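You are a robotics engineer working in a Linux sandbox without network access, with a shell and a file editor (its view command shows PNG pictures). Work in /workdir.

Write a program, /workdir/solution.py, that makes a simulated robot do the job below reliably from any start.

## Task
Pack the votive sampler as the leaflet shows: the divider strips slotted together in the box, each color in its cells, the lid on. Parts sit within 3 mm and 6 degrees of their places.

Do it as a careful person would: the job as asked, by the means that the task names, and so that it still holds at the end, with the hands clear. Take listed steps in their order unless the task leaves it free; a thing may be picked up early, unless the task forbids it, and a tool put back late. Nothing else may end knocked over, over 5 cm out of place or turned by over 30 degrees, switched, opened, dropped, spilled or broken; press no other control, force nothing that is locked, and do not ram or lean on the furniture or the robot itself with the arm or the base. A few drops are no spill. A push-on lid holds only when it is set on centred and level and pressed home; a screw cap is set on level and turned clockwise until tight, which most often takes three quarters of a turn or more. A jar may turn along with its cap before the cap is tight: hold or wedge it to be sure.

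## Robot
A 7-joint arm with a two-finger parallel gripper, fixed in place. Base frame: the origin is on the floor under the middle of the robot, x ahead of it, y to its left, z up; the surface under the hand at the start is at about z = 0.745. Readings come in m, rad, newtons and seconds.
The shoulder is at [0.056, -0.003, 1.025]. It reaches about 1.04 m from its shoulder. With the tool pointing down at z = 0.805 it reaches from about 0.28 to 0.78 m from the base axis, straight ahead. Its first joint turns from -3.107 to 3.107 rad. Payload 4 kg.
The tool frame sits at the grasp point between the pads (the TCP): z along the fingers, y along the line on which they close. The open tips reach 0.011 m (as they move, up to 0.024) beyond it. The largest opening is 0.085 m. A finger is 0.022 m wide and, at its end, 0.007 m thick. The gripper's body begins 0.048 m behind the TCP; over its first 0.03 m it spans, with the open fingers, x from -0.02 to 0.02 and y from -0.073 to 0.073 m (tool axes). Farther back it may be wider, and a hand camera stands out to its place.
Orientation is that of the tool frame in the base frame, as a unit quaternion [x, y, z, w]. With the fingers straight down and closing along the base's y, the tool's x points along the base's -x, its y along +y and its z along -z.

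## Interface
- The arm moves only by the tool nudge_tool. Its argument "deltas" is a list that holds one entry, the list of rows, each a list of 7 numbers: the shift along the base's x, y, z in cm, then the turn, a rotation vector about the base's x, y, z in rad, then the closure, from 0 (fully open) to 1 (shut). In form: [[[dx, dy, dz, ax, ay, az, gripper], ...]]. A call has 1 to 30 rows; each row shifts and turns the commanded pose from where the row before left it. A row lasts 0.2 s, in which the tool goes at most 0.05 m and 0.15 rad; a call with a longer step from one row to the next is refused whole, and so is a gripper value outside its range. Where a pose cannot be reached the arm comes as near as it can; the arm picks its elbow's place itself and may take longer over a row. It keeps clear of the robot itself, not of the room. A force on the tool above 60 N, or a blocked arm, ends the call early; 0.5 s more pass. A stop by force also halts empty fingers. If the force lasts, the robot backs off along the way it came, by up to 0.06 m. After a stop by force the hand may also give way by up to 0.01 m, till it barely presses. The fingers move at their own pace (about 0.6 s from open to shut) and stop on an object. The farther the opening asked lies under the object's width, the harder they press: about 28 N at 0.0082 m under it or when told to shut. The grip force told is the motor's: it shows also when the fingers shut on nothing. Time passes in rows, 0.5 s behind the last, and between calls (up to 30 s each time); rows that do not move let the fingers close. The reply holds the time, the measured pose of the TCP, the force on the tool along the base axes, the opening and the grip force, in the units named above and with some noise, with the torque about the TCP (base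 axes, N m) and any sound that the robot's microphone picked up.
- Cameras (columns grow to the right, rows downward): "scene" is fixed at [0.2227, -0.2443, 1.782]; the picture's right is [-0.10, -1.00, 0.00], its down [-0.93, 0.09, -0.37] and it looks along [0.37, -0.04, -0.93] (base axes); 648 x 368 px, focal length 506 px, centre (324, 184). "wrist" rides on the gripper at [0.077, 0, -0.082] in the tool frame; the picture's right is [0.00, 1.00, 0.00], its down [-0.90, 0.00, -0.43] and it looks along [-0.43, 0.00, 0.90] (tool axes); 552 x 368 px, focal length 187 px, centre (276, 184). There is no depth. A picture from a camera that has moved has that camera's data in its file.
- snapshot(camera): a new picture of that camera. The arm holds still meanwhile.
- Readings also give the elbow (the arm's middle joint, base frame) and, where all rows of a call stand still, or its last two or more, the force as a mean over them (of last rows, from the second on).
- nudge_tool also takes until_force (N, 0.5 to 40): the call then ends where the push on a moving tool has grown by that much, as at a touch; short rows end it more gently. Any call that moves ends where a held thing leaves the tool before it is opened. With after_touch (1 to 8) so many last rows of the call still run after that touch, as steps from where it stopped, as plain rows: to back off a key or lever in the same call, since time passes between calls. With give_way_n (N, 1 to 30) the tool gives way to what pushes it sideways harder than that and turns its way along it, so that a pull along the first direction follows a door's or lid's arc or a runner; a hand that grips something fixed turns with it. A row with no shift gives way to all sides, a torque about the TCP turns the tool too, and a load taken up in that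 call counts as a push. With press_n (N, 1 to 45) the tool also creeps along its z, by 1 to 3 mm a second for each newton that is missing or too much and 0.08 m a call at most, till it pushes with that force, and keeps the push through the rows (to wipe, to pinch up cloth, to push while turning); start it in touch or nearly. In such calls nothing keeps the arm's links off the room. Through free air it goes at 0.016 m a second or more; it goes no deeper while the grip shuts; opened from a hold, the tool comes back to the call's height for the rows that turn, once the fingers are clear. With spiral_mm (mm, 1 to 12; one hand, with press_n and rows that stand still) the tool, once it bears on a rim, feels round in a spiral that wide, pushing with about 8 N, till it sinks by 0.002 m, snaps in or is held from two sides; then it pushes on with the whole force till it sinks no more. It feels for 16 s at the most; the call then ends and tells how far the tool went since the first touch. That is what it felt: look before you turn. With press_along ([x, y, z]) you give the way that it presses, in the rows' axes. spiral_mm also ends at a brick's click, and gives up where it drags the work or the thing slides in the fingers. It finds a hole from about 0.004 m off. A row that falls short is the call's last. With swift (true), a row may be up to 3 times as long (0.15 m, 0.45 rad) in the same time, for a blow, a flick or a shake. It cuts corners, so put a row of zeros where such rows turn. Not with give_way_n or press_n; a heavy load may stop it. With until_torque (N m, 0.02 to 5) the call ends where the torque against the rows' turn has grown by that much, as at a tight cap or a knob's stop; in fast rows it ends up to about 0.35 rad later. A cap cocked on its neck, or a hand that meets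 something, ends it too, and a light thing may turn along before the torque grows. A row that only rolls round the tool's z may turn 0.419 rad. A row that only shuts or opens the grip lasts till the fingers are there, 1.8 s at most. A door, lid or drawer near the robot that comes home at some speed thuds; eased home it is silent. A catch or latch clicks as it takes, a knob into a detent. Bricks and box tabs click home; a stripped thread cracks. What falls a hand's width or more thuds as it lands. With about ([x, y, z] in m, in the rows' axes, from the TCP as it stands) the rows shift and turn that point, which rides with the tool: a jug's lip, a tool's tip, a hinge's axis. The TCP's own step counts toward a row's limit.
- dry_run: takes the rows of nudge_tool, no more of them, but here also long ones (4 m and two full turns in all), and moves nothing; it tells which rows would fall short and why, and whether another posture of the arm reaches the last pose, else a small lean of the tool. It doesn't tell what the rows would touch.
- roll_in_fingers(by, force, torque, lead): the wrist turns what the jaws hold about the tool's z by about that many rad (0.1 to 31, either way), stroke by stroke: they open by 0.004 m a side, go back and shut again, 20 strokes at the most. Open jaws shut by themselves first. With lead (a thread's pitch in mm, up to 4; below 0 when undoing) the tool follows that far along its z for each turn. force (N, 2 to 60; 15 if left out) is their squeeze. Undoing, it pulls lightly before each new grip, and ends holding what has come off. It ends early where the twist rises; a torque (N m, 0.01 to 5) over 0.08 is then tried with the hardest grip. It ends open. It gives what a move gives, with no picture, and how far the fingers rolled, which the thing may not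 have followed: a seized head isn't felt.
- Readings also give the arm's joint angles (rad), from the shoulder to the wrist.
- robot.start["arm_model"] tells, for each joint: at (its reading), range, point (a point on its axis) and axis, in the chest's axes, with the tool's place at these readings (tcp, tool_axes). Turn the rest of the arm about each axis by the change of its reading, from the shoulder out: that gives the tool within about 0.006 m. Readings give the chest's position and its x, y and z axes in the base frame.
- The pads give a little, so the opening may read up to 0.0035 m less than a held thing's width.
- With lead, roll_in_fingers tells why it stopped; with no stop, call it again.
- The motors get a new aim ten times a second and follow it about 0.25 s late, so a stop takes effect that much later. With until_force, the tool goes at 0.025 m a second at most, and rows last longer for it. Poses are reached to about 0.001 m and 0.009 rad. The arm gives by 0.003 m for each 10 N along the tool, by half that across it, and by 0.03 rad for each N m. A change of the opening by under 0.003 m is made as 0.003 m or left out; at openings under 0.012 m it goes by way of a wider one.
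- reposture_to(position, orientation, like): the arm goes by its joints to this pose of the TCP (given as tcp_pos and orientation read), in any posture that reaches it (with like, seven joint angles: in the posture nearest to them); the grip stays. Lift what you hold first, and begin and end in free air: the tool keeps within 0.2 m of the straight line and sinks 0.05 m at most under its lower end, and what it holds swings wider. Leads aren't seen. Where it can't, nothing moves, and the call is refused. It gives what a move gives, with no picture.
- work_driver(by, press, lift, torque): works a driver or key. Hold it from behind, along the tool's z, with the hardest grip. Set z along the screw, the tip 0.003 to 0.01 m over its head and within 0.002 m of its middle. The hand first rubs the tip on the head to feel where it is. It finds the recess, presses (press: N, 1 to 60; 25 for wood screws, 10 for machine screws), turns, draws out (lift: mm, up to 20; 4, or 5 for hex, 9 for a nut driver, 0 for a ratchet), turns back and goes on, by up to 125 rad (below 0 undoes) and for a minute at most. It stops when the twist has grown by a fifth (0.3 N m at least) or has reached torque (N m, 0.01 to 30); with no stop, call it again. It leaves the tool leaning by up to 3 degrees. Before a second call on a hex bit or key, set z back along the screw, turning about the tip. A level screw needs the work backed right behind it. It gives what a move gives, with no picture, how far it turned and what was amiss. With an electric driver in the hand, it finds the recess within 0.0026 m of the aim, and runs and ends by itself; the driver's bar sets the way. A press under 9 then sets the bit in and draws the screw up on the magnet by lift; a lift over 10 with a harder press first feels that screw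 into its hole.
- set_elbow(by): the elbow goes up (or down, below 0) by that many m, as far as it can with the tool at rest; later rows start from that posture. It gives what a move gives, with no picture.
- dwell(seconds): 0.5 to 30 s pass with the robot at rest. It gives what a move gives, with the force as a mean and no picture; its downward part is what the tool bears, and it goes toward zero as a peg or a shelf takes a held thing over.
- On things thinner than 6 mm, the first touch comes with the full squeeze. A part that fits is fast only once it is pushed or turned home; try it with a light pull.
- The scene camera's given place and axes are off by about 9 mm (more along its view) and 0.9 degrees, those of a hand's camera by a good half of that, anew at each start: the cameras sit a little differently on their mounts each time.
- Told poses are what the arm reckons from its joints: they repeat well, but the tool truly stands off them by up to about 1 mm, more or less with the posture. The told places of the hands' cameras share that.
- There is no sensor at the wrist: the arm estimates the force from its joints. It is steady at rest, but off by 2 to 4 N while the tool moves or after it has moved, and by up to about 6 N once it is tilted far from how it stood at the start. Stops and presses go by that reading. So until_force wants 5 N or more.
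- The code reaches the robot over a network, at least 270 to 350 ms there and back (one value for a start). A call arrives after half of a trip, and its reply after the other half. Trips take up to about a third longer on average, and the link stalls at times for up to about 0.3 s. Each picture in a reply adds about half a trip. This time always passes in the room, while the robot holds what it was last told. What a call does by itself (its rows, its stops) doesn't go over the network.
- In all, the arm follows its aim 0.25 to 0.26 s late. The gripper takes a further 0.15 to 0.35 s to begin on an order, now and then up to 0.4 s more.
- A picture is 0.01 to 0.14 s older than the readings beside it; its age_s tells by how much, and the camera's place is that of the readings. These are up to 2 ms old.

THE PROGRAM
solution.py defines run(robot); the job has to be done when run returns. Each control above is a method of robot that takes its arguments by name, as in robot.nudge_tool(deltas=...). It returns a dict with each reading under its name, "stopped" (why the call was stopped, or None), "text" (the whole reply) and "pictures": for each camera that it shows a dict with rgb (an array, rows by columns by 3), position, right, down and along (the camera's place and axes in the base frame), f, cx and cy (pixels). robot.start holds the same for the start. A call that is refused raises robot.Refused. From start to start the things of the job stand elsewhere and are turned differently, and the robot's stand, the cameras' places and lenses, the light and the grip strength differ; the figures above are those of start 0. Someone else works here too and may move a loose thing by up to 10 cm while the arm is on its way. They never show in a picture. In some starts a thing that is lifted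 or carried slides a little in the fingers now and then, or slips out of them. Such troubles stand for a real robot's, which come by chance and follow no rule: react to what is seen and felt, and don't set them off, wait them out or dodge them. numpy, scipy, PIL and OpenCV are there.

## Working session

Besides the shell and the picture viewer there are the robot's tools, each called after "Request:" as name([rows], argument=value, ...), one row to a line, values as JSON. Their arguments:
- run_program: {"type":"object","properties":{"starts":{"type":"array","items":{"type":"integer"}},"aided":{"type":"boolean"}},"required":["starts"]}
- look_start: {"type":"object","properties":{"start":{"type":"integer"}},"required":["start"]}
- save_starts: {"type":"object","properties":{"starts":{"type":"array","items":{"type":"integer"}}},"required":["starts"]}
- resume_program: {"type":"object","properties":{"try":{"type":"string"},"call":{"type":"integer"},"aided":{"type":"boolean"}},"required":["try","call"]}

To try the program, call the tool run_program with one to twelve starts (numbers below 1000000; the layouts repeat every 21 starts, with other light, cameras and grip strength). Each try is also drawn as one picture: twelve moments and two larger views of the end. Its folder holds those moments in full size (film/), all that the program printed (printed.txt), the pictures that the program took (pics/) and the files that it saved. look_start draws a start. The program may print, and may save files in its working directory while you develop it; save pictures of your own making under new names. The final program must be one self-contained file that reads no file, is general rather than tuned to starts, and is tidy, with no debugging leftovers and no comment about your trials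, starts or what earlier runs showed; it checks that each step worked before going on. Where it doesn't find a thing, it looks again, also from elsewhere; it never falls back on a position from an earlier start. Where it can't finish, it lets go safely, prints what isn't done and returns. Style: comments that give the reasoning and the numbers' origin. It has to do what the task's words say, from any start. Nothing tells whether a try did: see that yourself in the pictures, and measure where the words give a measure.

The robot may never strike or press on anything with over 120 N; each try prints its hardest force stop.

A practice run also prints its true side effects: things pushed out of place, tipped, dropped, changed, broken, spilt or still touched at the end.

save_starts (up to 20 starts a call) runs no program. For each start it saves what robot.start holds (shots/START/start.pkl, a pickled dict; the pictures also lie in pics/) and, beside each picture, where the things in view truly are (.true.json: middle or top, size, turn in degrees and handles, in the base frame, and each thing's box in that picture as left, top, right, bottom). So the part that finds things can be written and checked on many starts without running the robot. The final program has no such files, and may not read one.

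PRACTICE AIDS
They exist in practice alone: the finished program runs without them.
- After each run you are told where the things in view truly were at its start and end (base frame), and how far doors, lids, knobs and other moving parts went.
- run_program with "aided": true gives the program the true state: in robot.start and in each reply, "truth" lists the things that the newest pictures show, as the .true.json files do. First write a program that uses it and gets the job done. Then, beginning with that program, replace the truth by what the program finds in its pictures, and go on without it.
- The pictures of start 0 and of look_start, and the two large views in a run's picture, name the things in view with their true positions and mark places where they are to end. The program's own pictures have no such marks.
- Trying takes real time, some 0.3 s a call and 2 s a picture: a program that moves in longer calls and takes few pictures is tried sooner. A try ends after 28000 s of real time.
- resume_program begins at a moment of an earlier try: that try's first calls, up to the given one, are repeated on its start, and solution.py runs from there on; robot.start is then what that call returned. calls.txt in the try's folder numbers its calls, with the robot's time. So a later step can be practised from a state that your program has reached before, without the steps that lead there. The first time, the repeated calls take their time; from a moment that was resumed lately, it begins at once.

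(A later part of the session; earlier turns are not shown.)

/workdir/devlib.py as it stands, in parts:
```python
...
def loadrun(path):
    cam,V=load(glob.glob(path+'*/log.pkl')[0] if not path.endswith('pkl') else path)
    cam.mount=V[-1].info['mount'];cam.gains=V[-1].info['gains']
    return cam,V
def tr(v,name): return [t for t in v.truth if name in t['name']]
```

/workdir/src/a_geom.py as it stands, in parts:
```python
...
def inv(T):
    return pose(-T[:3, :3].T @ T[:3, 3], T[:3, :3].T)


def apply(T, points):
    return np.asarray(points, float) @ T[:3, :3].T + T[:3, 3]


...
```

Request:
run_program(starts=[5,6,7,8,9,10], aided=true)

```text
start 5: the program ran to its end; ended at 767 s after 440 calls; force stops 0; side effects: none; picture: runs/010_start5/film.png
truly, at the start (base frame, m): brown divider strip middle [0.615, -0.228, 0.768], turned 0.0 degrees; white divider strip middle [0.615, -0.261, 0.768], turned 0.0 degrees; brown divider strip middle [0.615, -0.294, 0.768], turned 0.0 degrees; white divider strip middle [0.615, -0.327, 0.768], turned 0.0 degrees; pink votive middle [0.607, 0.261, 0.779], turned 83.0 degrees; pink votive middle [0.67, 0.017, 0.779], turned -86.0 degrees; pink votive middle [0.521, 0.188, 0.779], turned -112.0 degrees; green votive middle [0.462, 0.111, 0.773], turned -28.0 degrees; green votive middle [0.604, 0.037, 0.779], turned -8.0 degrees; green votive middle [0.762, 0.235, 0.779], turned -121.0 degrees; purple votive middle [0.548, 0.113, 0.779], turned -98.0 degrees; purple votive middle [0.705, -0.045, 0.779], turned -176.0 degrees; purple votive middle [0.712, 0.098, 0.779], turned 71.0 degrees; window lid middle [0.546, -0.487, 0.794], turned -115.0 degrees; sampler box middle [0.58, -0.11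, 0.771], turned -90.0 degrees; sampler packing board middle [0.625, -0.11, 0.754], turned -90.0 degrees
truly, at the end (base frame, m): brown divider strip middle [0.606, -0.111, 0.772], turned 90.0 degrees; white divider strip middle [0.581, -0.086, 0.772], turned 0.0 degrees; brown divider strip middle [0.556, -0.111, 0.772], turned 90.0 degrees; white divider strip middle [0.581, -0.136, 0.772], turned 1.0 degrees; pink votive middle [0.581, -0.11, 0.783], turned 8.0 degrees; pink votive middle [0.631, -0.061, 0.783], turned -122.0 degrees; pink votive middle [0.532, -0.161, 0.783], turned 180.0 degrees; green votive middle [0.532, -0.061, 0.783], turned -60.0 degrees; green votive middle [0.581, -0.161, 0.783], turned -54.0 degrees; green votive middle [0.632, -0.11, 0.783], turned 180.0 degrees; purple votive middle [0.532, -0.111, 0.783], turned -159.0 degrees; purple votive middle [0.582, -0.06, 0.783], turned 146.0 degrees; purple votive middle [0.632, -0.161, 0.783], turned 17.0 degrees; window lid middle [0.581, -0.111, 0.798], turned -90.0 degrees; sampler box middle [0.581, -0.111, 0.771], turned -90.0 degrees; sampler packing board middle [0.625, -0.11, 0.754], turned -90.0 degrees
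fill 346 the votive is not seen in the hand
The sampler is packed.

start 6: the program ran to its end; ended at 820 s after 472 calls; force stops 0; side effects: none; picture: runs/010_start6/film.png
truly, at the start (base frame, m): brown divider strip middle [0.615, -0.328, 0.768], turned 0.0 degrees; white divider strip middle [0.615, -0.361, 0.768], turned 0.0 degrees; brown divider strip middle [0.615, -0.394, 0.768], turned 0.0 degrees; white divider strip middle [0.615, -0.427, 0.768], turned 0.0 degrees; pink votive middle [0.427, -0.058, 0.765], turned -89.0 degrees; pink votive middle [0.615, 0.0, 0.779], turned -90.0 degrees; pink votive middle [0.635, 0.155, 0.779], turned -117.0 degrees; green votive middle [0.504, 0.148, 0.779], turned -164.0 degrees; green votive middle [0.708, -0.195, 0.779], turned 130.0 degrees; green votive middle [0.722, 0.109, 0.779], turned -95.0 degrees; purple votive middle [0.546, -0.029, 0.779], turned 75.0 degrees; purple votive middle [0.615, -0.075, 0.779], turned -90.0 degrees; purple votive middle [0.73, -0.057, 0.779], turned -55.0 degrees; window lid middle [0.527, -0.549, 0.794], turned 11.0 degrees; sampler box middle [0.58, -0.21, 0.771], turned -90.0 degrees; sampler packing board middle [0.625, -0.21, 0.754], turned -90.0 degrees
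truly, at the end (base frame, m): brown divider strip middle [0.605, -0.209, 0.772], turned 90.0 degrees; white divider strip middle [0.58, -0.184, 0.772], turned 0.0 degrees; brown divider strip middle [0.555, -0.209, 0.772], turned 90.0 degrees; white divider strip middle [0.58, -0.234, 0.772], turned 0.0 degrees; pink votive middle [0.531, -0.26, 0.783], turned 33.0 degrees; pink votive middle [0.581, -0.211, 0.783], turned -134.0 degrees; pink votive middle [0.631, -0.159, 0.783], turned -172.0 degrees; green votive middle [0.529, -0.159, 0.783], turned 142.0 degrees; green votive middle [0.631, -0.21, 0.783], turned 101.0 degrees; green votive middle [0.581, -0.26, 0.783], turned -156.0 degrees; purple votive middle [0.53, -0.211, 0.783], turned 31.0 degrees; purple votive middle [0.581, -0.16, 0.783], turned -114.0 degrees; purple votive middle [0.631, -0.259, 0.783], turned -100.0 degrees; window lid middle [0.58, -0.21, 0.798], turned 0.0 degrees; sampler box middle [0.58, -0.21, 0.771], turned -90.0 degrees; sampler packing board middle [0.625, -0.21, 0.754], turned -90.0 degrees
The sampler is packed.

start 7: the program ran to its end; ended at 720 s after 408 calls; force stops 0; side effects: none; picture: runs/010_start7/film.png
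truly, at the start (base frame, m): brown divider strip middle [0.615, -0.328, 0.768], turned 0.0 degrees; white divider strip middle [0.615, -0.361, 0.768], turned 0.0 degrees; brown divider strip middle [0.615, -0.394, 0.768], turned 0.0 degrees; white divider strip middle [0.615, -0.427, 0.768], turned 0.0 degrees; pink votive middle [0.54, -0.075, 0.779], turned -90.0 degrees; pink votive middle [0.737, -0.085, 0.779], turned -32.0 degrees; pink votive middle [0.378, -0.072, 0.77], turned -126.0 degrees; green votive middle [0.506, 0.131, 0.779], turned 92.0 degrees; green votive middle [0.711, -0.254, 0.779], turned -23.0 degrees; green votive middle [0.653, 0.162, 0.779], turned -163.0 degrees; purple votive middle [0.422, -0.199, 0.77], turned 4.0 degrees; purple votive middle [0.633, -0.078, 0.779], turned 77.0 degrees; purple votive middle [0.654, 0.004, 0.779], turned -113.0 degrees; window lid middle [0.593, -0.571, 0.794], turned 104.0 degrees; sampler box middle [0.58, -0.21, 0.771], turned -90.0 degrees
truly, at the end (base frame, m): brown divider strip middle [0.605, -0.212, 0.772], turned 90.0 degrees; white divider strip middle [0.58, -0.186, 0.772], turned 0.0 degrees; brown divider strip middle [0.555, -0.211, 0.772], turned 90.0 degrees; white divider strip middle [0.58, -0.237, 0.772], turned 0.0 degrees; pink votive middle [0.581, -0.211, 0.783], turned -121.0 degrees; pink votive middle [0.63, -0.162, 0.783], turned -70.0 degrees; pink votive middle [0.53, -0.262, 0.783], turned -157.0 degrees; green votive middle [0.531, -0.161, 0.783], turned 39.0 degrees; green votive middle [0.63, -0.212, 0.783], turned -54.0 degrees; green votive middle [0.58, -0.262, 0.783], turned 138.0 degrees; purple votive middle [0.531, -0.211, 0.783], turned -11.0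 degrees; purple votive middle [0.58, -0.162, 0.783], turned 53.0 degrees; purple votive middle [0.63, -0.261, 0.783], turned -160.0 degrees; window lid middle [0.579, -0.212, 0.798], turned 90.0 degrees; sampler box middle [0.58, -0.211, 0.771], turned -90.0 degrees; sampler packing board middle [0.625, -0.21, 0.754], turned -90.0 degrees
The sampler is packed.

start 8: the program ran to its end; ended at 700 s after 408 calls; force stops 0; side effects: none; picture: runs/010_start8/film.png
truly, at the start (base frame, m): brown divider strip middle [0.615, -0.028, 0.768], turned 0.0 degrees; white divider strip middle [0.615, -0.061, 0.768], turned 0.0 degrees; brown divider strip middle [0.615, -0.094, 0.768], turned 0.0 degrees; white divider strip middle [0.615, -0.127, 0.768], turned 0.0 degrees; pink votive middle [0.547, 0.28, 0.779], turned -62.0 degrees; pink votive middle [0.726, 0.035, 0.779], turned 92.0 degrees; pink votive middle [0.392, 0.402, 0.77], turned -142.0 degrees; green votive middle [0.537, 0.44, 0.779], turned 60.0 degrees; green votive middle [0.641, 0.24, 0.779], turned 169.0 degrees; green votive middle [0.659, 0.467, 0.779], turned -14.0 degrees; purple votive middle [0.586, 0.367, 0.779], turned 106.0 degrees; purple votive middle [0.718, 0.132, 0.779], turned -170.0 degrees; purple votive middle [0.69, 0.3, 0.779], turned -90.0 degrees; window lid middle [0.613, -0.336, 0.794], turned 126.0 degrees; sampler box middle [0.58, 0.09, 0.771], turned -90.0 degrees; sampler packing board middle [0.625, 0.09, 0.754], turned -90.0 degrees
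truly, at the end (base frame, m): brown divider strip middle [0.606, 0.09, 0.772], turned 90.0 degrees; white divider strip middle [0.581, 0.116, 0.772], turned -1.0 degrees; brown divider strip middle [0.556, 0.091, 0.772], turned 89.0 degrees; white divider strip middle [0.58, 0.065, 0.772], turned -1.0 degrees; pink votive middle [0.582, 0.09, 0.783], turned -48.0 degrees; pink votive middle [0.631, 0.14, 0.783], turned 131.0 degrees; pink votive middle [0.531, 0.042, 0.783], turned -150.0 degrees; green votive middle [0.581, 0.04, 0.783], turned 59.0 degrees; green votive middle [0.532, 0.141, 0.783], turned 176.0 degrees; green votive middle [0.631, 0.091, 0.783], turned -17.0 degrees; purple votive middle [0.532, 0.091, 0.783], turned 116.0 degrees; purple votive middle [0.582, 0.14, 0.783], turned -148.0 degrees; purple votive middle [0.631, 0.04, 0.783], turned -80.0 degrees; window lid middle [0.582, 0.091, 0.798], turned 180.0 degrees; sampler box middle [0.581, 0.09, 0.771], turned -90.0 degrees; sampler packing board middle [0.625, 0.09, 0.754], turned -90.0 degrees
The sampler is packed.

start 9: the program ran to its end; ended at 1081 s after 616 calls; force stops 0; side effects: none; picture: runs/010_start9/film.png
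truly, at the start (base frame, m): brown divider strip middle [0.615, -0.228, 0.768], turned 0.0 degrees; white divider strip middle [0.615, -0.261, 0.768], turned 0.0 degrees; brown divider strip middle [0.615, -0.294, 0.768], turned 0.0 degrees; white divider strip middle [0.615, -0.327, 0.768], turned 0.0 degrees; pink votive middle [0.5, 0.076, 0.779], turned 23.0 degrees; pink votive middle [0.736, -0.031, 0.779], turned -39.0 degrees; pink votive middle [0.629, 0.268, 0.779], turned -45.0 degrees; green votive middle [0.434, 0.186, 0.765], turned -87.0 degrees; green votive middle [0.702, -0.164, 0.779], turned -102.0 degrees; green votive middle [0.81, 0.18, 0.765], turned 90.0 degrees; purple votive middle [0.411, -0.104, 0.77], turned -145.0 degrees; purple votive middle [0.713, 0.109, 0.779], turned 80.0 degrees; purple votive middle [0.623, 0.104, 0.779], turned 3.0 degrees; window lid middle [0.582, -0.503, 0.794], turned -5.0 degrees; sampler box middle [0.58, -0.11, 0.771], turned -90.0 degrees
truly, at the end (base frame, m): brown divider strip middle [0.606, -0.111, 0.772], turned 90.0 degrees; white divider strip middle [0.581, -0.086, 0.772], turned 0.0 degrees; brown divider strip middle [0.556, -0.111, 0.772], turned 90.0 degrees; white divider strip middle [0.581, -0.136, 0.772], turned 0.0 degrees; pink votive middle [0.532, -0.161, 0.783], turned -36.0 degrees; pink votive middle [0.631, -0.061, 0.783], turned -79.0 degrees; pink votive middle [0.581, -0.111, 0.783], turned -124.0 degrees; green votive middle [0.531, -0.061, 0.783], turned -23.0 degrees; green votive middle [0.632, -0.111, 0.783], turned -131.0 degrees; green votive middle [0.581, -0.161, 0.783], turned 72.0 degrees; purple votive middle [0.532, -0.112, 0.783], turned -177.0 degrees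; purple votive middle [0.632, -0.162, 0.783], turned 18.0 degrees; purple votive middle [0.582, -0.061, 0.783], turned -50.0 degrees; window lid middle [0.582, -0.503, 0.794], turned -5.0 degrees; sampler box middle [0.581, -0.111, 0.771], turned -90.0 degrees; sampler packing board middle [0.625, -0.11, 0.754], turned -90.0 degrees
fill 297 the votive met something on its way down
check_votives 475 a pose was out of reach
check_votives 495 a pose was out of reach
check_votives 523 a pose was out of reach
check_votives 553 a pose was out of reach
check_votives 583 a pose was out of reach
check_votives 613 a pose was out of reach
Not done, as a pose was out of reach: 0 strips, 0 votives and the lid are not in their places.

start 10: the program ran to its end; ended at 394 s after 185 calls; force stops 0; side effects: none; picture: runs/010_start10/film.png
truly, at the start (base frame, m): brown divider strip middle [0.665, -0.278, 0.768], turned 0.0 degrees; white divider strip middle [0.665, -0.311, 0.768], turned 0.0 degrees; brown divider strip middle [0.665, -0.344, 0.768], turned 0.0 degrees; white divider strip middle [0.665, -0.377, 0.768], turned 0.0 degrees; pink votive middle [0.405, -0.021, 0.77], turned -98.0 degrees; pink votive middle [0.753, -0.181, 0.779], turned -38.0 degrees; pink votive middle [0.487, 0.116, 0.765], turned 97.0 degrees; green votive middle [0.597, 0.017, 0.779], turned -176.0 degrees; green votive middle [0.788, -0.079, 0.779], turned -172.0 degrees; green votive middle [0.735, 0.224, 0.779], turned -100.0 degrees; purple votive middle [0.661, 0.178, 0.779], turned -129.0 degrees; purple votive middle [0.671, 0.017, 0.779], turned -138.0 degrees; purple votive middle [0.74, 0.05, 0.779], turned -90.0 degrees; window lid middle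 [0.612, -0.531, 0.794], turned 79.0 degrees
truly, at the end (base frame, m): brown divider strip middle [0.561, -0.059, 0.772], turned 112.0 degrees; white divider strip middle [0.665, -0.311, 0.768], turned 0.0 degrees; brown divider strip middle [0.664, -0.333, 0.763], turned 0.0 degrees; white divider strip middle [0.665, -0.377, 0.768], turned 0.0 degrees; pink votive middle [0.405, -0.021, 0.77], turned -98.0 degrees; pink votive middle [0.753, -0.181, 0.779], turned -38.0 degrees; pink votive middle [0.487, 0.116, 0.765], turned 97.0 degrees; green votive middle [0.581, 0.057, 0.779], turned -178.0 degrees; green votive middle [0.788, -0.079, 0.779], turned -172.0 degrees; green votive middle [0.735, 0.224, 0.779], turned -100.0 degrees; purple votive middle [0.661, 0.178, 0.779], turned -129.0 degrees; purple votive middle [0.671, 0.017, 0.779], turned -138.0 degrees; purple votive middle [0.74, 0.05, 0.779], turned -90.0 degrees; window lid middle [0.612, -0.531, 0.794], turned 79.0 degrees; sampler box middle [0.537, -0.068, 0.771], turned -68.0 degrees; sampler packing board middle [0.675, -0.16, 0.754], turned -90.0 degrees
place_strip 65 the box was moved
place_strip 85 no brown strip was found
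place_strip 110 no brown strip was found
place_strip 133 no brown strip was found
place_strip 158 no brown strip was found
place_strip 182 no brown strip was found
Not done, as no brown strip was found: 3 strips, 9 votives and the lid are not in their places.
```

```bash
cd /workdir && n=$(grep -n '#50 ' runs/010_start10/dev.log | cut -d: -f1); sed -n "$((n-3)),$((n+62))p" runs/010_start10/dev.log | sed -E 's/^ +//; s/ M \[.*\] gap/ gap/' | grep -v '^move' | cut -c1-170; python - <<'E'
from devlib import *
cam,V=loadrun('runs/010_start10')
for i,v in enumerate(V[:22]):
    print(i,v.tag,v.info['call'],[(t['centre'],t['yaw']) for t in tr(v,'sampler box')],[(t['centre'],t['tilt']) for t in tr(v,'brown')])
E
```

```text
< strip_sits = True
> place_strip  brown T[-25.0 0.0 -2.0|90.0 0.0 0.0]
> take_strip  T[664.3 -344.1 781.3|0.1 0.0 0.0]
#50 nudge 2  t=94.6 H[657.2 -124.9 860.2|-138.5 -5.0 -0.2] F [ 0.1  0.1 -1. ] gap 85.1 0.1 
#51 nudge 17  t=99.0 H[597.5 -316.9 852.7|-30.3 15.1 -0.2] F [-1.1 -0.6 -2.2] gap 85.1 0.0 
#52 nudge 1  t=100.0 H[597.8 -316.5 852.5|-30.4 15.1 -0.2] F [-1.  -0.6 -2.1] gap 85.1 0.1 
#53 nudge 1  t=101.0 H[598.9 -316.7 851.3|-30.4 15.1 0.1] F [ 0.   0.3 -2.3] gap 85.1 0.0 
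#54 look v12 look_at
< fit (v12) T[664.3 -344.1 781.3|0.1 0.0 0.0] strip_marks = (T[663.2 -344.3 781.3|0.0 0.0 0.0],0.6525)
#55 nudge 2  t=103.6 H[598.4 -317.2 851.2|-30.4 15.0 0.3] F [-0.3  0.4 -2.3] gap 17.9 0.1 
#56 nudge 6  t=106.5 H[662.6 -344.9 819.4|-0.1 3.0 0.1] F [-0.3 -1.  -1.3] gap 17.9 0.0 
#57 nudge 1  t=107.5 H[663.3 -344.0 818.1|-0.1 2.9 0.1] F [-0.3 -0.5 -0.7] gap 17.9 0.1 
> take  H[663.1 -344.3 783.1|0.0 3.0 0.0] 0.003 [[ 0.5902 -0.3443 0.7533] [ 0.6007 -0.3443 0.7533] [ 0.6111 -0.3443 0.7533] [ 0.6215 -0.34
#58 nudge 4 10 t=109.8 H[662.9 -344.3 782.3|-0.1 2.9 0.1] F [ 0.5  1.3 -0.9] gap 17.9 0.2 
#59 nudge 2  t=112.4 H[663.1 -344.2 782.8|0.5 3.0 0.1] F [-0.3  1.8  2.8] gap 2.8 27.3 
#60 nudge 2  t=113.6 H[663.3 -343.9 802.1|0.5 3.0 0.2] F [-1.5  0.5 -1.4] gap 3.2 27.3 
< take_strip = H[0.1 0.0 1.5|0.0 3.0 0.0]
#61 nudge 1  t=114.8 H[662.8 -343.9 822.1|0.5 2.9 0.2] F [-1.1 -1.6 -2.3] gap 2.8 26.9 
#62 nudge 12  t=118.1 H[603.8 -142.3 841.4|89.8 3.2 0.1] F [-1.6  0.1 -0.7] gap 3.2 26.8 
#63 nudge 1  t=119.2 H[604.0 -142.2 841.1|89.8 3.2 0.1] F [-1.8  0.5 -1. ] gap 3.2 26.8 
#64 nudge 1  t=120.2 H[604.9 -142.9 842.1|89.8 2.8 -0.3] F [-0.8  0.  -1.4] gap 3.2 27.3 
#65 look v13 place_strip
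< fit (v13) T[629.5 -160.1 787.3|-0.0 0.0 0.0] box_marks = (T[629.5 -160.1 787.3|-0.0 0.0 0.0],0)
< spot_box v13 = None
! place_strip Retry('the box was moved')
> let_go 
#66 nudge 4  t=122.5 H[604.3 -142.9 886.9|89.8 2.8 -0.3] F [-0.5 -0.5 -1.1] gap 3.2 27.4 
#67 nudge 12  t=125.9 H[663.6 -343.7 816.9|0.8 3.2 -0.0] F [-0.6  1.6 -0.7] gap 3.2 26.4 
#68 nudge 1  t=126.9 H[663.6 -343.6 816.7|0.9 3.2 -0.0] F [-1.   1.7 -0.4] gap 3.2 26.8 
#69 nudge 1  t=128.0 H[663.0 -344.3 817.5|0.5 2.8 0.3] F [-0.2  1.3 -1.1] gap 3.2 27.2 
> lower  H[663.1 -344.2 767.8|0.5 2.9 0.1] touch=7
#70 nudge 5 7 t=129.6 H[664.2 -344.7 812.3|0.3 2.6 0.1] F [-0.3 -0.1 -1.5] gap 3.2 26.7 STOP stopped in row 2: the force on the tool changed by as much as was asked; the 
< lower = 0.0445
#71 nudge 2  t=131.1 H[663.3 -344.3 812.0|0.3 2.6 0.1] F [-0.4  0.3 -2.6] gap 12.9 0.1 
#72 nudge 4  t=132.7 H[662.7 -344.6 852.2|0.3 2.6 0.1] F [-0.5 -0.6  0.2] gap 12.9 0.0 
> survey  wide=False
#73 nudge 2  t=133.9 H[663.4 -344.3 907.0|0.3 2.6 0.1] F [ 0.   1.2 -1.4] gap 12.9 0.1 
#74 nudge 2  t=135.3 H[663.5 -344.3 907.5|0.3 2.6 0.1] F [ 0.3  1.  -1.5] gap 0.0 25.8 
#75 nudge 6  t=137.6 H[568.9 -160.3 977.7|0.0 25.2 -0.1] F [-0.8  1.3 -1.7] gap 0.0 26.4 
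#76 look v14 overview
< fit (v14) T[629.5 -160.1 787.3|-0.0 0.0 0.0] box_marks = (T[628.3 -164.9 787.3|0.0 0.0 0.0],0.3289)
< spot_box v14 = None
< find_lid v14  = T[611.9 -529.5 816.3|-10.7 -0.0 -0.7]
< find_strips v14 T[629.5 -160.1 787.3|-0.0 0.0 0.0] = ((white,T[664.7 -377.4 781.3|0.0 0.0 0.0]))
#77 nudge 8  t=142.2 H[569.5 -460.4 977.6|-0.1 25.0 0.2] F [-1.6 -0.4 -1.3] gap 0.0 25.9 
#78 look v15 overview
0 overview 3 [([0.63, -0.16, 0.771], -90.0)] [([0.665, -0.278, 0.768], 0), ([0.665, -0.344, 0.768], 0)]
1 overview 6 [([0.63, -0.16, 0.771], -90.0)] [([0.665, -0.278, 0.768], 0), ([0.665, -0.344, 0.768], 0)]
2 overview 8 [([0.63, -0.16, 0.771], -90.0)] [([0.665, -0.278, 0.768], 0), ([0.665, -0.344, 0.768], 0)]
3 start 12 [([0.63, -0.16, 0.771], -90.0)] [([0.665, -0.278, 0.768], 0), ([0.665, -0.344, 0.768], 0)]
4 start 14 [([0.63, -0.16, 0.771], -90.0)] [([0.665, -0.278, 0.768], 0), ([0.665, -0.344, 0.768], 0)]
5 start 16 [([0.63, -0.16, 0.771], -90.0)] [([0.665, -0.278, 0.768], 0), ([0.665, -0.344, 0.768], 0)]
6 start 18 [([0.63, -0.16, 0.771], -90.0)] [([0.665, -0.278, 0.768], 0), ([0.665, -0.344, 0.768], 0)]
7 start 20 [([0.63, -0.16, 0.771], -90.0)] [([0.665, -0.278, 0.768], 0), ([0.665, -0.344, 0.768], 0)]
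8 start 22 [([0.63, -0.16, 0.771], -90.0)] [([0.665, -0.278, 0.768], 0), ([0.665, -0.344, 0.768], 0)]
9 look_at 28 [([0.63, -0.16, 0.771], -90.0)] [([0.665, -0.278, 0.768], 0), ([0.665, -0.344, 0.768], 0)]
10 place_strip 39 [([0.63, -0.16, 0.771], -90.0)] [([0.654, -0.142, 0.827], 0), ([0.665, -0.344, 0.768], 0)]
11 look_at 49 [([0.63, -0.16, 0.771], -90.0)] [([0.654, -0.16, 0.772], 0), ([0.665, -0.344, 0.768], 0)]
12 look_at 54 [([0.63, -0.16, 0.771], -90.0)] [([0.654, -0.16, 0.772], 0), ([0.665, -0.344, 0.768], 0)]
13 place_strip 65 [([0.537, -0.068, 0.771], -68.0)] [([0.561, -0.059, 0.772], 0), ([0.609, -0.143, 0.807], 17)]
14 overview 76 [([0.537, -0.068, 0.771], -68.0)] [([0.561, -0.059, 0.772], 0), ([0.664, -0.333, 0.763], 121)]
15 overview 78 [([0.537, -0.068, 0.771], -68.0)] [([0.561, -0.059, 0.772], 0), ([0.664, -0.333, 0.763], 121)]
16 overview 80 [([0.537, -0.068, 0.771], -68.0)] [([0.561, -0.059, 0.772], 0), ([0.664, -0.333, 0.763], 121)]
17 look_at 85 [([0.537, -0.068, 0.771], -68.0)] [([0.561, -0.059, 0.772], 0), ([0.664, -0.333, 0.763], 121)]
18 overview 91 [([0.537, -0.068, 0.771], -68.0)] [([0.561, -0.059, 0.772], 0), ([0.664, -0.333, 0.763], 121)]
19 overview 93 [([0.537, -0.068, 0.771], -68.0)] [([0.561, -0.059, 0.772], 0), ([0.664, -0.333, 0.763], 121)]
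20 overview 95 [([0.537, -0.068, 0.771], -68.0)] [([0.561, -0.059, 0.772], 0), ([0.664, -0.333, 0.763], 121)]
21 overview 97 [([0.537, -0.068, 0.771], -68.0)] [([0.561, -0.059, 0.772], 0), ([0.664, -0.333, 0.763], 121)]
```

View /workdir/runs/010_start10/film.png

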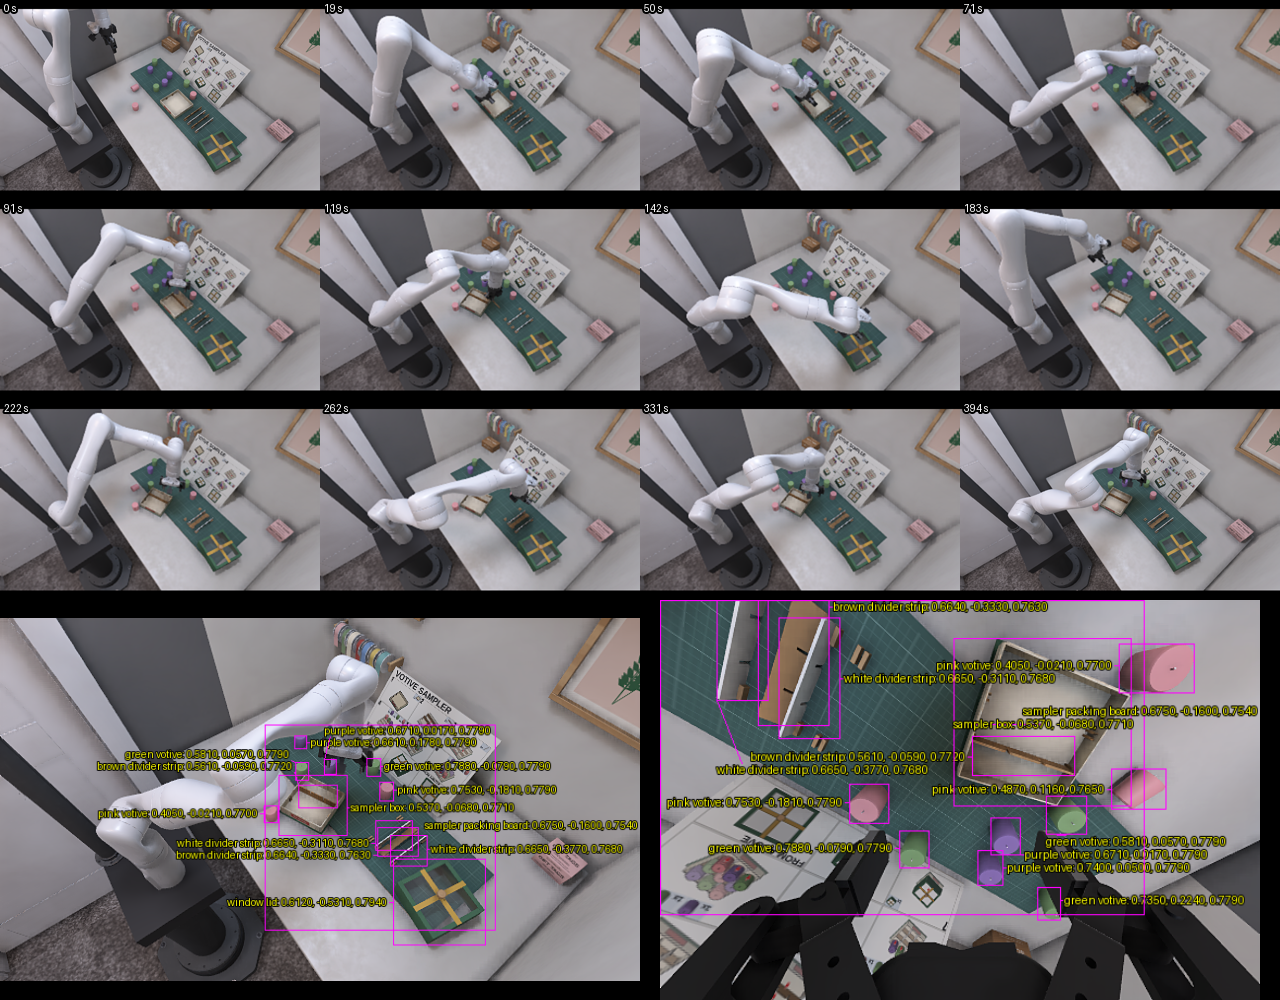

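```bash
cd /workdir && cat > slides.py <<'E'
from devlib import *
import re
for run in sys.argv[1:]:
  for d in sorted(glob.glob('runs/'+run+'*')):
    cam,V=loadrun(d+'/log.pkl');o=[];n=0
    for i,v in enumerate(V):
        if not v.truth or v.gap>0.045 or v.gap<0.001 or v.tag in('approach',):continue
        name='strip' if v.gap<.006 else 'lid' if v.gap<.03 else 'votive'
        c=tr(v,name)
        if not c: continue
        t=min(c,key=lambda t:np.linalg.norm(np.array(t['centre'])-v.tcp[:3,3]));p=apply(inv(v.tcp),t['centre'])*1e3
        z0={'strip':14,'lid':19,'votive':24}[name];n+=1
        if name=='votive' and v.tcp[2,2]>-.9: continue
        if abs(p[2]-z0)>3.5 or (t['tilt']>3 and t['tilt']<80): o.append('v%d#%d %s %s t%d'%(i,v.info['call'],name,p.round(0),t['tilt']))
    print(d[5:],n,'; '.join(o))
E
python slides.py 007 008 009 010
```

```text
007_start0 8 
008_start0 18 v75#386 votive [ 1. -1. 29.] t4; v81#413 lid [-11.   0.  48.] t0; v82#415 lid [-11.  -0.  47.] t0; v83#418 lid [-10.   0.  47.] t0; v84#420 lid [-11.  -0.  47.] t0
008_start1 20 v54#301 votive [-1.  0. 36.] t2; v55#303 votive [-0. -0. 37.] t3; v75#420 votive [-1.  0. 30.] t2; v81#453 lid [-6.  0. 47.] t0; v82#455 lid [-5. -0. 47.] t0; v83#458 lid [-6.  0. 47.] t0; v84#460 lid [-7.  0. 46.] t0
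008_start2 18 v65#339 votive [ 1.  0. 23.] t4; v71#371 lid [-8. -0. 48.] t0; v72#374 lid [-8.  0. 48.] t0; v73#377 lid [-8.  1. 47.] t0; v74#379 lid [-8.  0. 47.] t0
008_start3 21 v10#36 strip [ 1.  1. 20.] t0; v11#39 strip [ 1.  1. 20.] t0; v21#103 strip [-1. -0. 18.] t0; v92#423 votive [ 2. -1. 29.] t3; v110#511 lid [-18.   0.  47.] t0; v111#513 lid [-18.   1.  46.] t0; v112#516 lid [-18.   0.  46.] t0; v113#518 lid [-19.   0.  47.] t0
009_start4 15 v75#408 lid [-6.  1. 48.] t0; v76#410 lid [-7.  1. 48.] t0
009_start5 14 v13#66 strip [-1. -1. 18.] t0
009_start6 14 v16#87 strip [ 1. -0. 21.] t0; v17#91 strip [-0.  0. 20.] t0; v20#109 strip [-8. -1. 18.] t2; v21#112 strip [-8.  0. 18.] t0
009_start7 18 v119#574 votive [ 0. -0. 31.] t0
009_start8 20 v102#471 votive [-0.  0. 29.] t0
009_start9 14 
010_start10 2 v13#65 strip [-2.  4. 35.] t17
010_start5 16 v64#346 votive [ 1.  0. -7.] t1; v78#421 lid [ 1.  3. 47.] t5; v79#423 lid [ 0.  2. 47.] t0
010_start6 17 v64#358 votive [ 1.  0. 16.] t87; v81#455 lid [-3. -0. 47.] t0; v82#457 lid [-3. -0. 47.] t0
010_start7 15 v71#391 lid [-12.   0.  48.] t1; v72#393 lid [-12.   0.  47.] t0
010_start8 15 v71#392 lid [-2.  0. 45.] t0; v72#395 lid [-2.  1. 46.] t0
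010_start9 18 v61#330 votive [ 0.  0. 19.] t0; v66#353 votive [ 1. -0. 16.] t88
```

```bash
cd /workdir && cat > at.sh <<'E'
#!/bin/bash
# at.sh RUN call before after
f=$(ls /workdir/runs/$1*/dev.log | head -1); n=$(grep -n "#$2 " $f | head -1 | cut -d: -f1)
sed -n "$((n-$3)),$((n+$4))p" $f | sed -E 's/^ +//; s/ M \[.*\] gap/ gap/; s/ t=[0-9.]+//; s/nudge //; s/STOP.*/STOP/' | grep -v '^move' | cut -c1-${W:-160}
E
chmod +x at.sh; ./at.sh 010_start5 346 34 6; echo; ./at.sh 010_start9 297 44 14; echo; ./at.sh 010_start9 475 12 3
```

```text
#330 2  H[471.4 166.8 840.1|21.8 25.0 0.4] F [ 1.2 -0.2  2.3] gap 85.3 0.0 
#331 20  H[543.6 189.2 861.9|149.5 -5.0 0.2] F [-0.1 -0.2  1. ] gap 85.3 0.0 
#332 look v62 look_at
< fit_votive (v61,v62) pink [0.5219 0.1881 0.7771] = (pinkT[521.8 188.1 777.1|0.0 0.0 0.0],1)
< fit (v61,v62) T[521.8 188.1 777.1|0.0 0.0 0.0] marks = (T[521.8 188.1 777.1|0.0 0.0 0.0],1)
< fit (v61,v62) H[521.8 188.1 777.1|0.0 0.0 -0.0] marks = (H[523.1 187.2 777.1|0.0 0.0 -0.0],0.7093)
< inspect = pinkT[521.8 188.1 777.1|0.0 0.0 0.0]
> carry  pinkT[521.8 188.1 777.1|0.0 0.0 0.0] graspH[521.8 188.1 803.5|15.0 0.0 0.0] gap 60 toH[531.8 -160.6 810.7|-44.8 0.0 0.0] (2,2)
#333 2  H[543.9 188.9 861.6|149.4 -4.9 0.1] F [-0.2  1.4  1.5] gap 60.4 0.1 
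#334 18  H[521.8 187.0 838.7|14.9 0.1 -0.0] F [0.9 0.9 3.2] gap 60.4 0.1 
#335 1  H[522.3 186.8 838.7|14.8 0.0 0.0] F [-0.4  0.5  4.3] gap 60.4 0.0 
#336 1  H[522.3 187.5 839.1|14.8 0.0 0.0] F [-0.5  2.5  4.6] gap 60.4 0.1 
#337 look v63 approach
< fit (v63) T[521.8 188.1 777.1|0.0 0.0 0.0] marks = (T[521.8 188.1 777.1|0.0 0.0 0.0],1)
> take  H[521.8 188.1 803.5|15.0 0.0 0.0] 0.042 [[0.5397 0.1881 0.7535] [0.5394 0.1912 0.7535] [0.5386 0.1942 0.7535] [0.5373 0.197 0.7535
#338 4 10 H[520.8 188.2 803.5|15.3 0.0 0.0] F [-0.6  0.8  3.2] gap 60.4 0.0 
#339 2  H[520.9 188.2 804.0|15.3 0.0 0.0] F [-1.6  2.3  5.7] gap 42.0 30.3 
#340 2  H[521.6 188.4 818.3|15.2 0.1 0.1] F [-1.1 -0.3  0.1] gap 40.4 30.3 
#341 2  H[521.2 188.3 878.0|15.2 0.1 0.1] F [0.2 0.3 1.3] gap 40.4 30.3 
#342 12  H[530.8 -159.3 877.5|-44.5 -0.1 0.2] F [1.8 0.6 2.8] gap 40.4 29.8 
#343 1  H[530.9 -159.2 865.6|-44.4 -0.0 0.1] F [0.5 1.5 1.4] gap 40.4 30.2 
#344 1  H[530.8 -159.3 865.7|-44.4 -0.0 0.1] F [0.6 1.3 1.2] gap 40.4 30.3 
#345 1  H[530.8 -159.3 865.7|-44.4 -0.0 0.1] F [0.5 1.2 1.5] gap 40.4 30.0 
#346 look v64 carry
< fit (v64) T[581.7 -110.5 787.5|0.2 0.0 0.0] box_marks = (T[581.9 -110.3 787.5|0.2 0.0 0.0],0.9403)
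< fit (v64) T[531.2 -160.1 838.8|-44.7 0.0 0.1] marks = (T[525.6 -152.9 900.7|-44.7 0.0 0.1],0)
< fit (v64) T[531.2 -160.1 838.8|-44.7 0.0 0.1] marks = (T[530.7 -157.9 895.1|-44.7 49.5 -0.2],0)
! carry Retry('the votive is not seen in the hand')
! fill Retry('the votive is not seen in the hand')
> let_go 

#277 4  H[540.9 183.6 827.7|30.2 30.0 -0.6] F [ 3.6 -0.3  0.2] gap 48.7 0.1 
#278 2  H[540.4 183.8 827.6|30.2 29.8 -0.7] F [ 3.5 -0.7  0.3] gap 84.8 0.0 
#279 look v50 carry
< fit (v50) T[551.2 188.1 774.2|30.0 90.0 0.0] marks = (T[550.8 186.8 774.2|30.3 90.0 0.0],0.9857)
< carry = greenT[550.8 186.8 774.2|30.3 90.0 0.0]
> inspect  greenT[550.8 186.8 774.2|30.3 90.0 0.0]
#280 2  H[540.4 183.8 827.6|30.2 29.8 -0.7] F [ 3.6 -0.7  0.3] gap 84.8 0.1 
#281 2  H[499.0 166.2 837.0|20.8 24.5 -0.3] F [ 2.4 -0.9 -1.1] gap 84.8 0.2 
#282 1  H[499.7 166.7 837.5|20.8 24.6 -0.2] F [ 2.1 -1.1  0.4] gap 84.8 0.1 
#283 look v51 look_at
#284 2  H[499.7 166.8 837.6|20.8 24.6 -0.2] F [ 2.  -1.1  0.4] gap 84.8 0.0 
#285 6  H[565.1 211.3 845.3|22.6 -15.4 0.4] F [ 2.5 -1.8  1.8] gap 84.8 0.0 
#286 look v52 look_at
< fit_votive (v51,v52) green [0.5505 0.1868 0.7742] = (greenT[552.8 187.9 774.7|18.2 80.2 167.8],0.8627)
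< fit (v51,v52) T[552.8 187.9 774.7|18.2 80.2 167.8] marks = (T[552.8 188.0 774.7|18.0 80.2 167.8],0.9127)
< fit (v51,v52) T[552.8 187.9 774.7|18.2 80.2 -12.2] marks = (T[551.2 187.2 774.7|18.3 80.2 -12.2],0.7698)
< inspect = greenT[551.2 187.2 774.7|18.3 80.2 -12.2]
> carry  greenT[551.2 187.2 774.7|18.3 80.2 -12.2] graspH[558.6 191.6 790.0|30.6 -20.4 0.0] gap 60 toH[538.1 191.7 788.4|-15.0 60.0 0.0] None
#287 2  H[565.5 210.9 845.5|22.6 -15.1 0.1] F [ 2.  -0.9  1.7] gap 59.9 0.0 
#288 2  H[558.3 191.3 824.9|30.6 -20.5 0.0] F [ 0.5 -1.7  0.8] gap 59.9 0.0 
#289 look v53 approach
< fit (v53) T[551.2 187.2 774.7|18.3 80.2 -12.2] marks = (T[551.0 186.7 774.7|18.3 80.2 -12.2],0.9355)
> take  H[558.6 191.6 790.0|30.6 -20.4 0.0] 0.042 [[0.534 0.1762 0.7532] [0.5324 0.1789 0.7533] [0.5307 0.1815 0.754 ] [0.5291 0.1838 0.7552
#290 4 10 H[558.8 191.2 790.3|30.6 -20.5 0.0] F [ 0.7 -0.8  2. ] gap 59.9 0.1 
#291 2  H[558.9 191.3 790.3|30.6 -20.5 0.0] F [0.8 0.1 1.6] gap 41.2 27.2 
#292 2  H[559.0 191.1 805.8|30.6 -20.5 0.0] F [-0.6 -0.2  1.8] gap 41.2 27.8 
#293 1  H[558.8 192.4 815.1|30.7 -20.5 0.1] F [ 1.  -0.1  0.7] gap 41.2 27.9 
#294 16  H[538.0 191.5 819.2|-14.8 59.7 -0.2] F [ 3.  -0.8 -2.5] gap 41.2 27.8 
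#295 look v54 carry
< fit (v54) T[551.5 188.3 807.9|-15.1 0.2 -0.1] marks = (T[549.8 188.2 811.2|-15.1 0.2 -0.1],0.8947)
< fit (v54) T[551.5 188.3 807.9|-15.1 0.2 -0.1] marks = (T[551.9 187.4 807.3|-15.1 5.3 -0.1],0.9138)
#296 1  H[539.5 190.9 810.6|-14.7 59.8 -0.3] F [ 1.6 -1.9 -1.2] gap 41.2 27.1 
> lower  H[539.4 191.4 782.4|-15.0 59.9 0.0] touch=7
#297 3 7 H[539.9 190.8 792.1|-14.7 59.7 -0.4] F [ 2.  -1.7 -1.4] gap 41.2 27.8 STOP
< lower = 0.009741
! carry Retry('the votive met something on its way down')
! fill Retry('the votive met something on its way down')
> let_go 
#298 9  H[539.7 190.8 892.8|-14.7 59.7 -0.4] F [ 2.8 -3.  -1.6] gap 41.2 27.0 
#299 16  H[554.3 191.2 845.1|17.0 3.3 -0.2] F [ 2.7 -2.1  0. ] gap 23.5 2.7 STOP
#300 2  H[553.9 191.4 845.1|17.2 3.4 -0.0] F [ 2.3 -1.4 -0.7] gap 33.9 0.1 
#301 4  H[554.1 191.0 885.5|17.3 3.3 -0.2] F [ 1.5 -1.1 -1. ] gap 33.9 0.0 
> survey  wide=False
#302 1  H[553.9 191.2 907.9|17.3 3.3 -0.2] F [ 2.1 -2.   0.7] gap 33.9 0.1 

#468 1  H[596.1 -146.1 888.7|110.8 5.2 -0.0] F [ 3.3 -1.   0.4] gap 85.1 0.0 
#469 1  H[596.1 -146.1 888.7|110.8 5.2 -0.0] F [ 3.2 -0.9  0.4] gap 85.1 0.0 
#470 look v89 look_at
#471 2  H[596.1 -146.1 888.7|110.8 5.2 -0.0] F [ 3.2 -1.1  0.4] gap 85.1 0.1 
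#472 28  H[592.0 -90.3 889.5|-56.1 5.2 -0.1] F [ 0.8 -1.8 -0.1] gap 85.1 0.1 
#473 7  H[592.0 -90.4 889.5|-56.0 4.9 0.0] F [ 1.6 -0.1  1.3] gap 85.1 0.0 
#474 7  H[592.0 -90.4 889.5|-56.0 4.9 0.0] F [ 1.6 -0.1  1.3] gap 85.1 0.1 
#475 7  H[592.0 -90.4 889.5|-56.0 4.9 0.0] F [ 1.6 -0.1  1.4] gap 85.1 0.1 
! check_votives Retry('a pose was out of reach')
> let_go 
#476 2  H[592.0 -90.4 889.5|-56.0 4.9 0.0] F [ 1.7 -0.1  1.3] gap 85.1 0.1 
```

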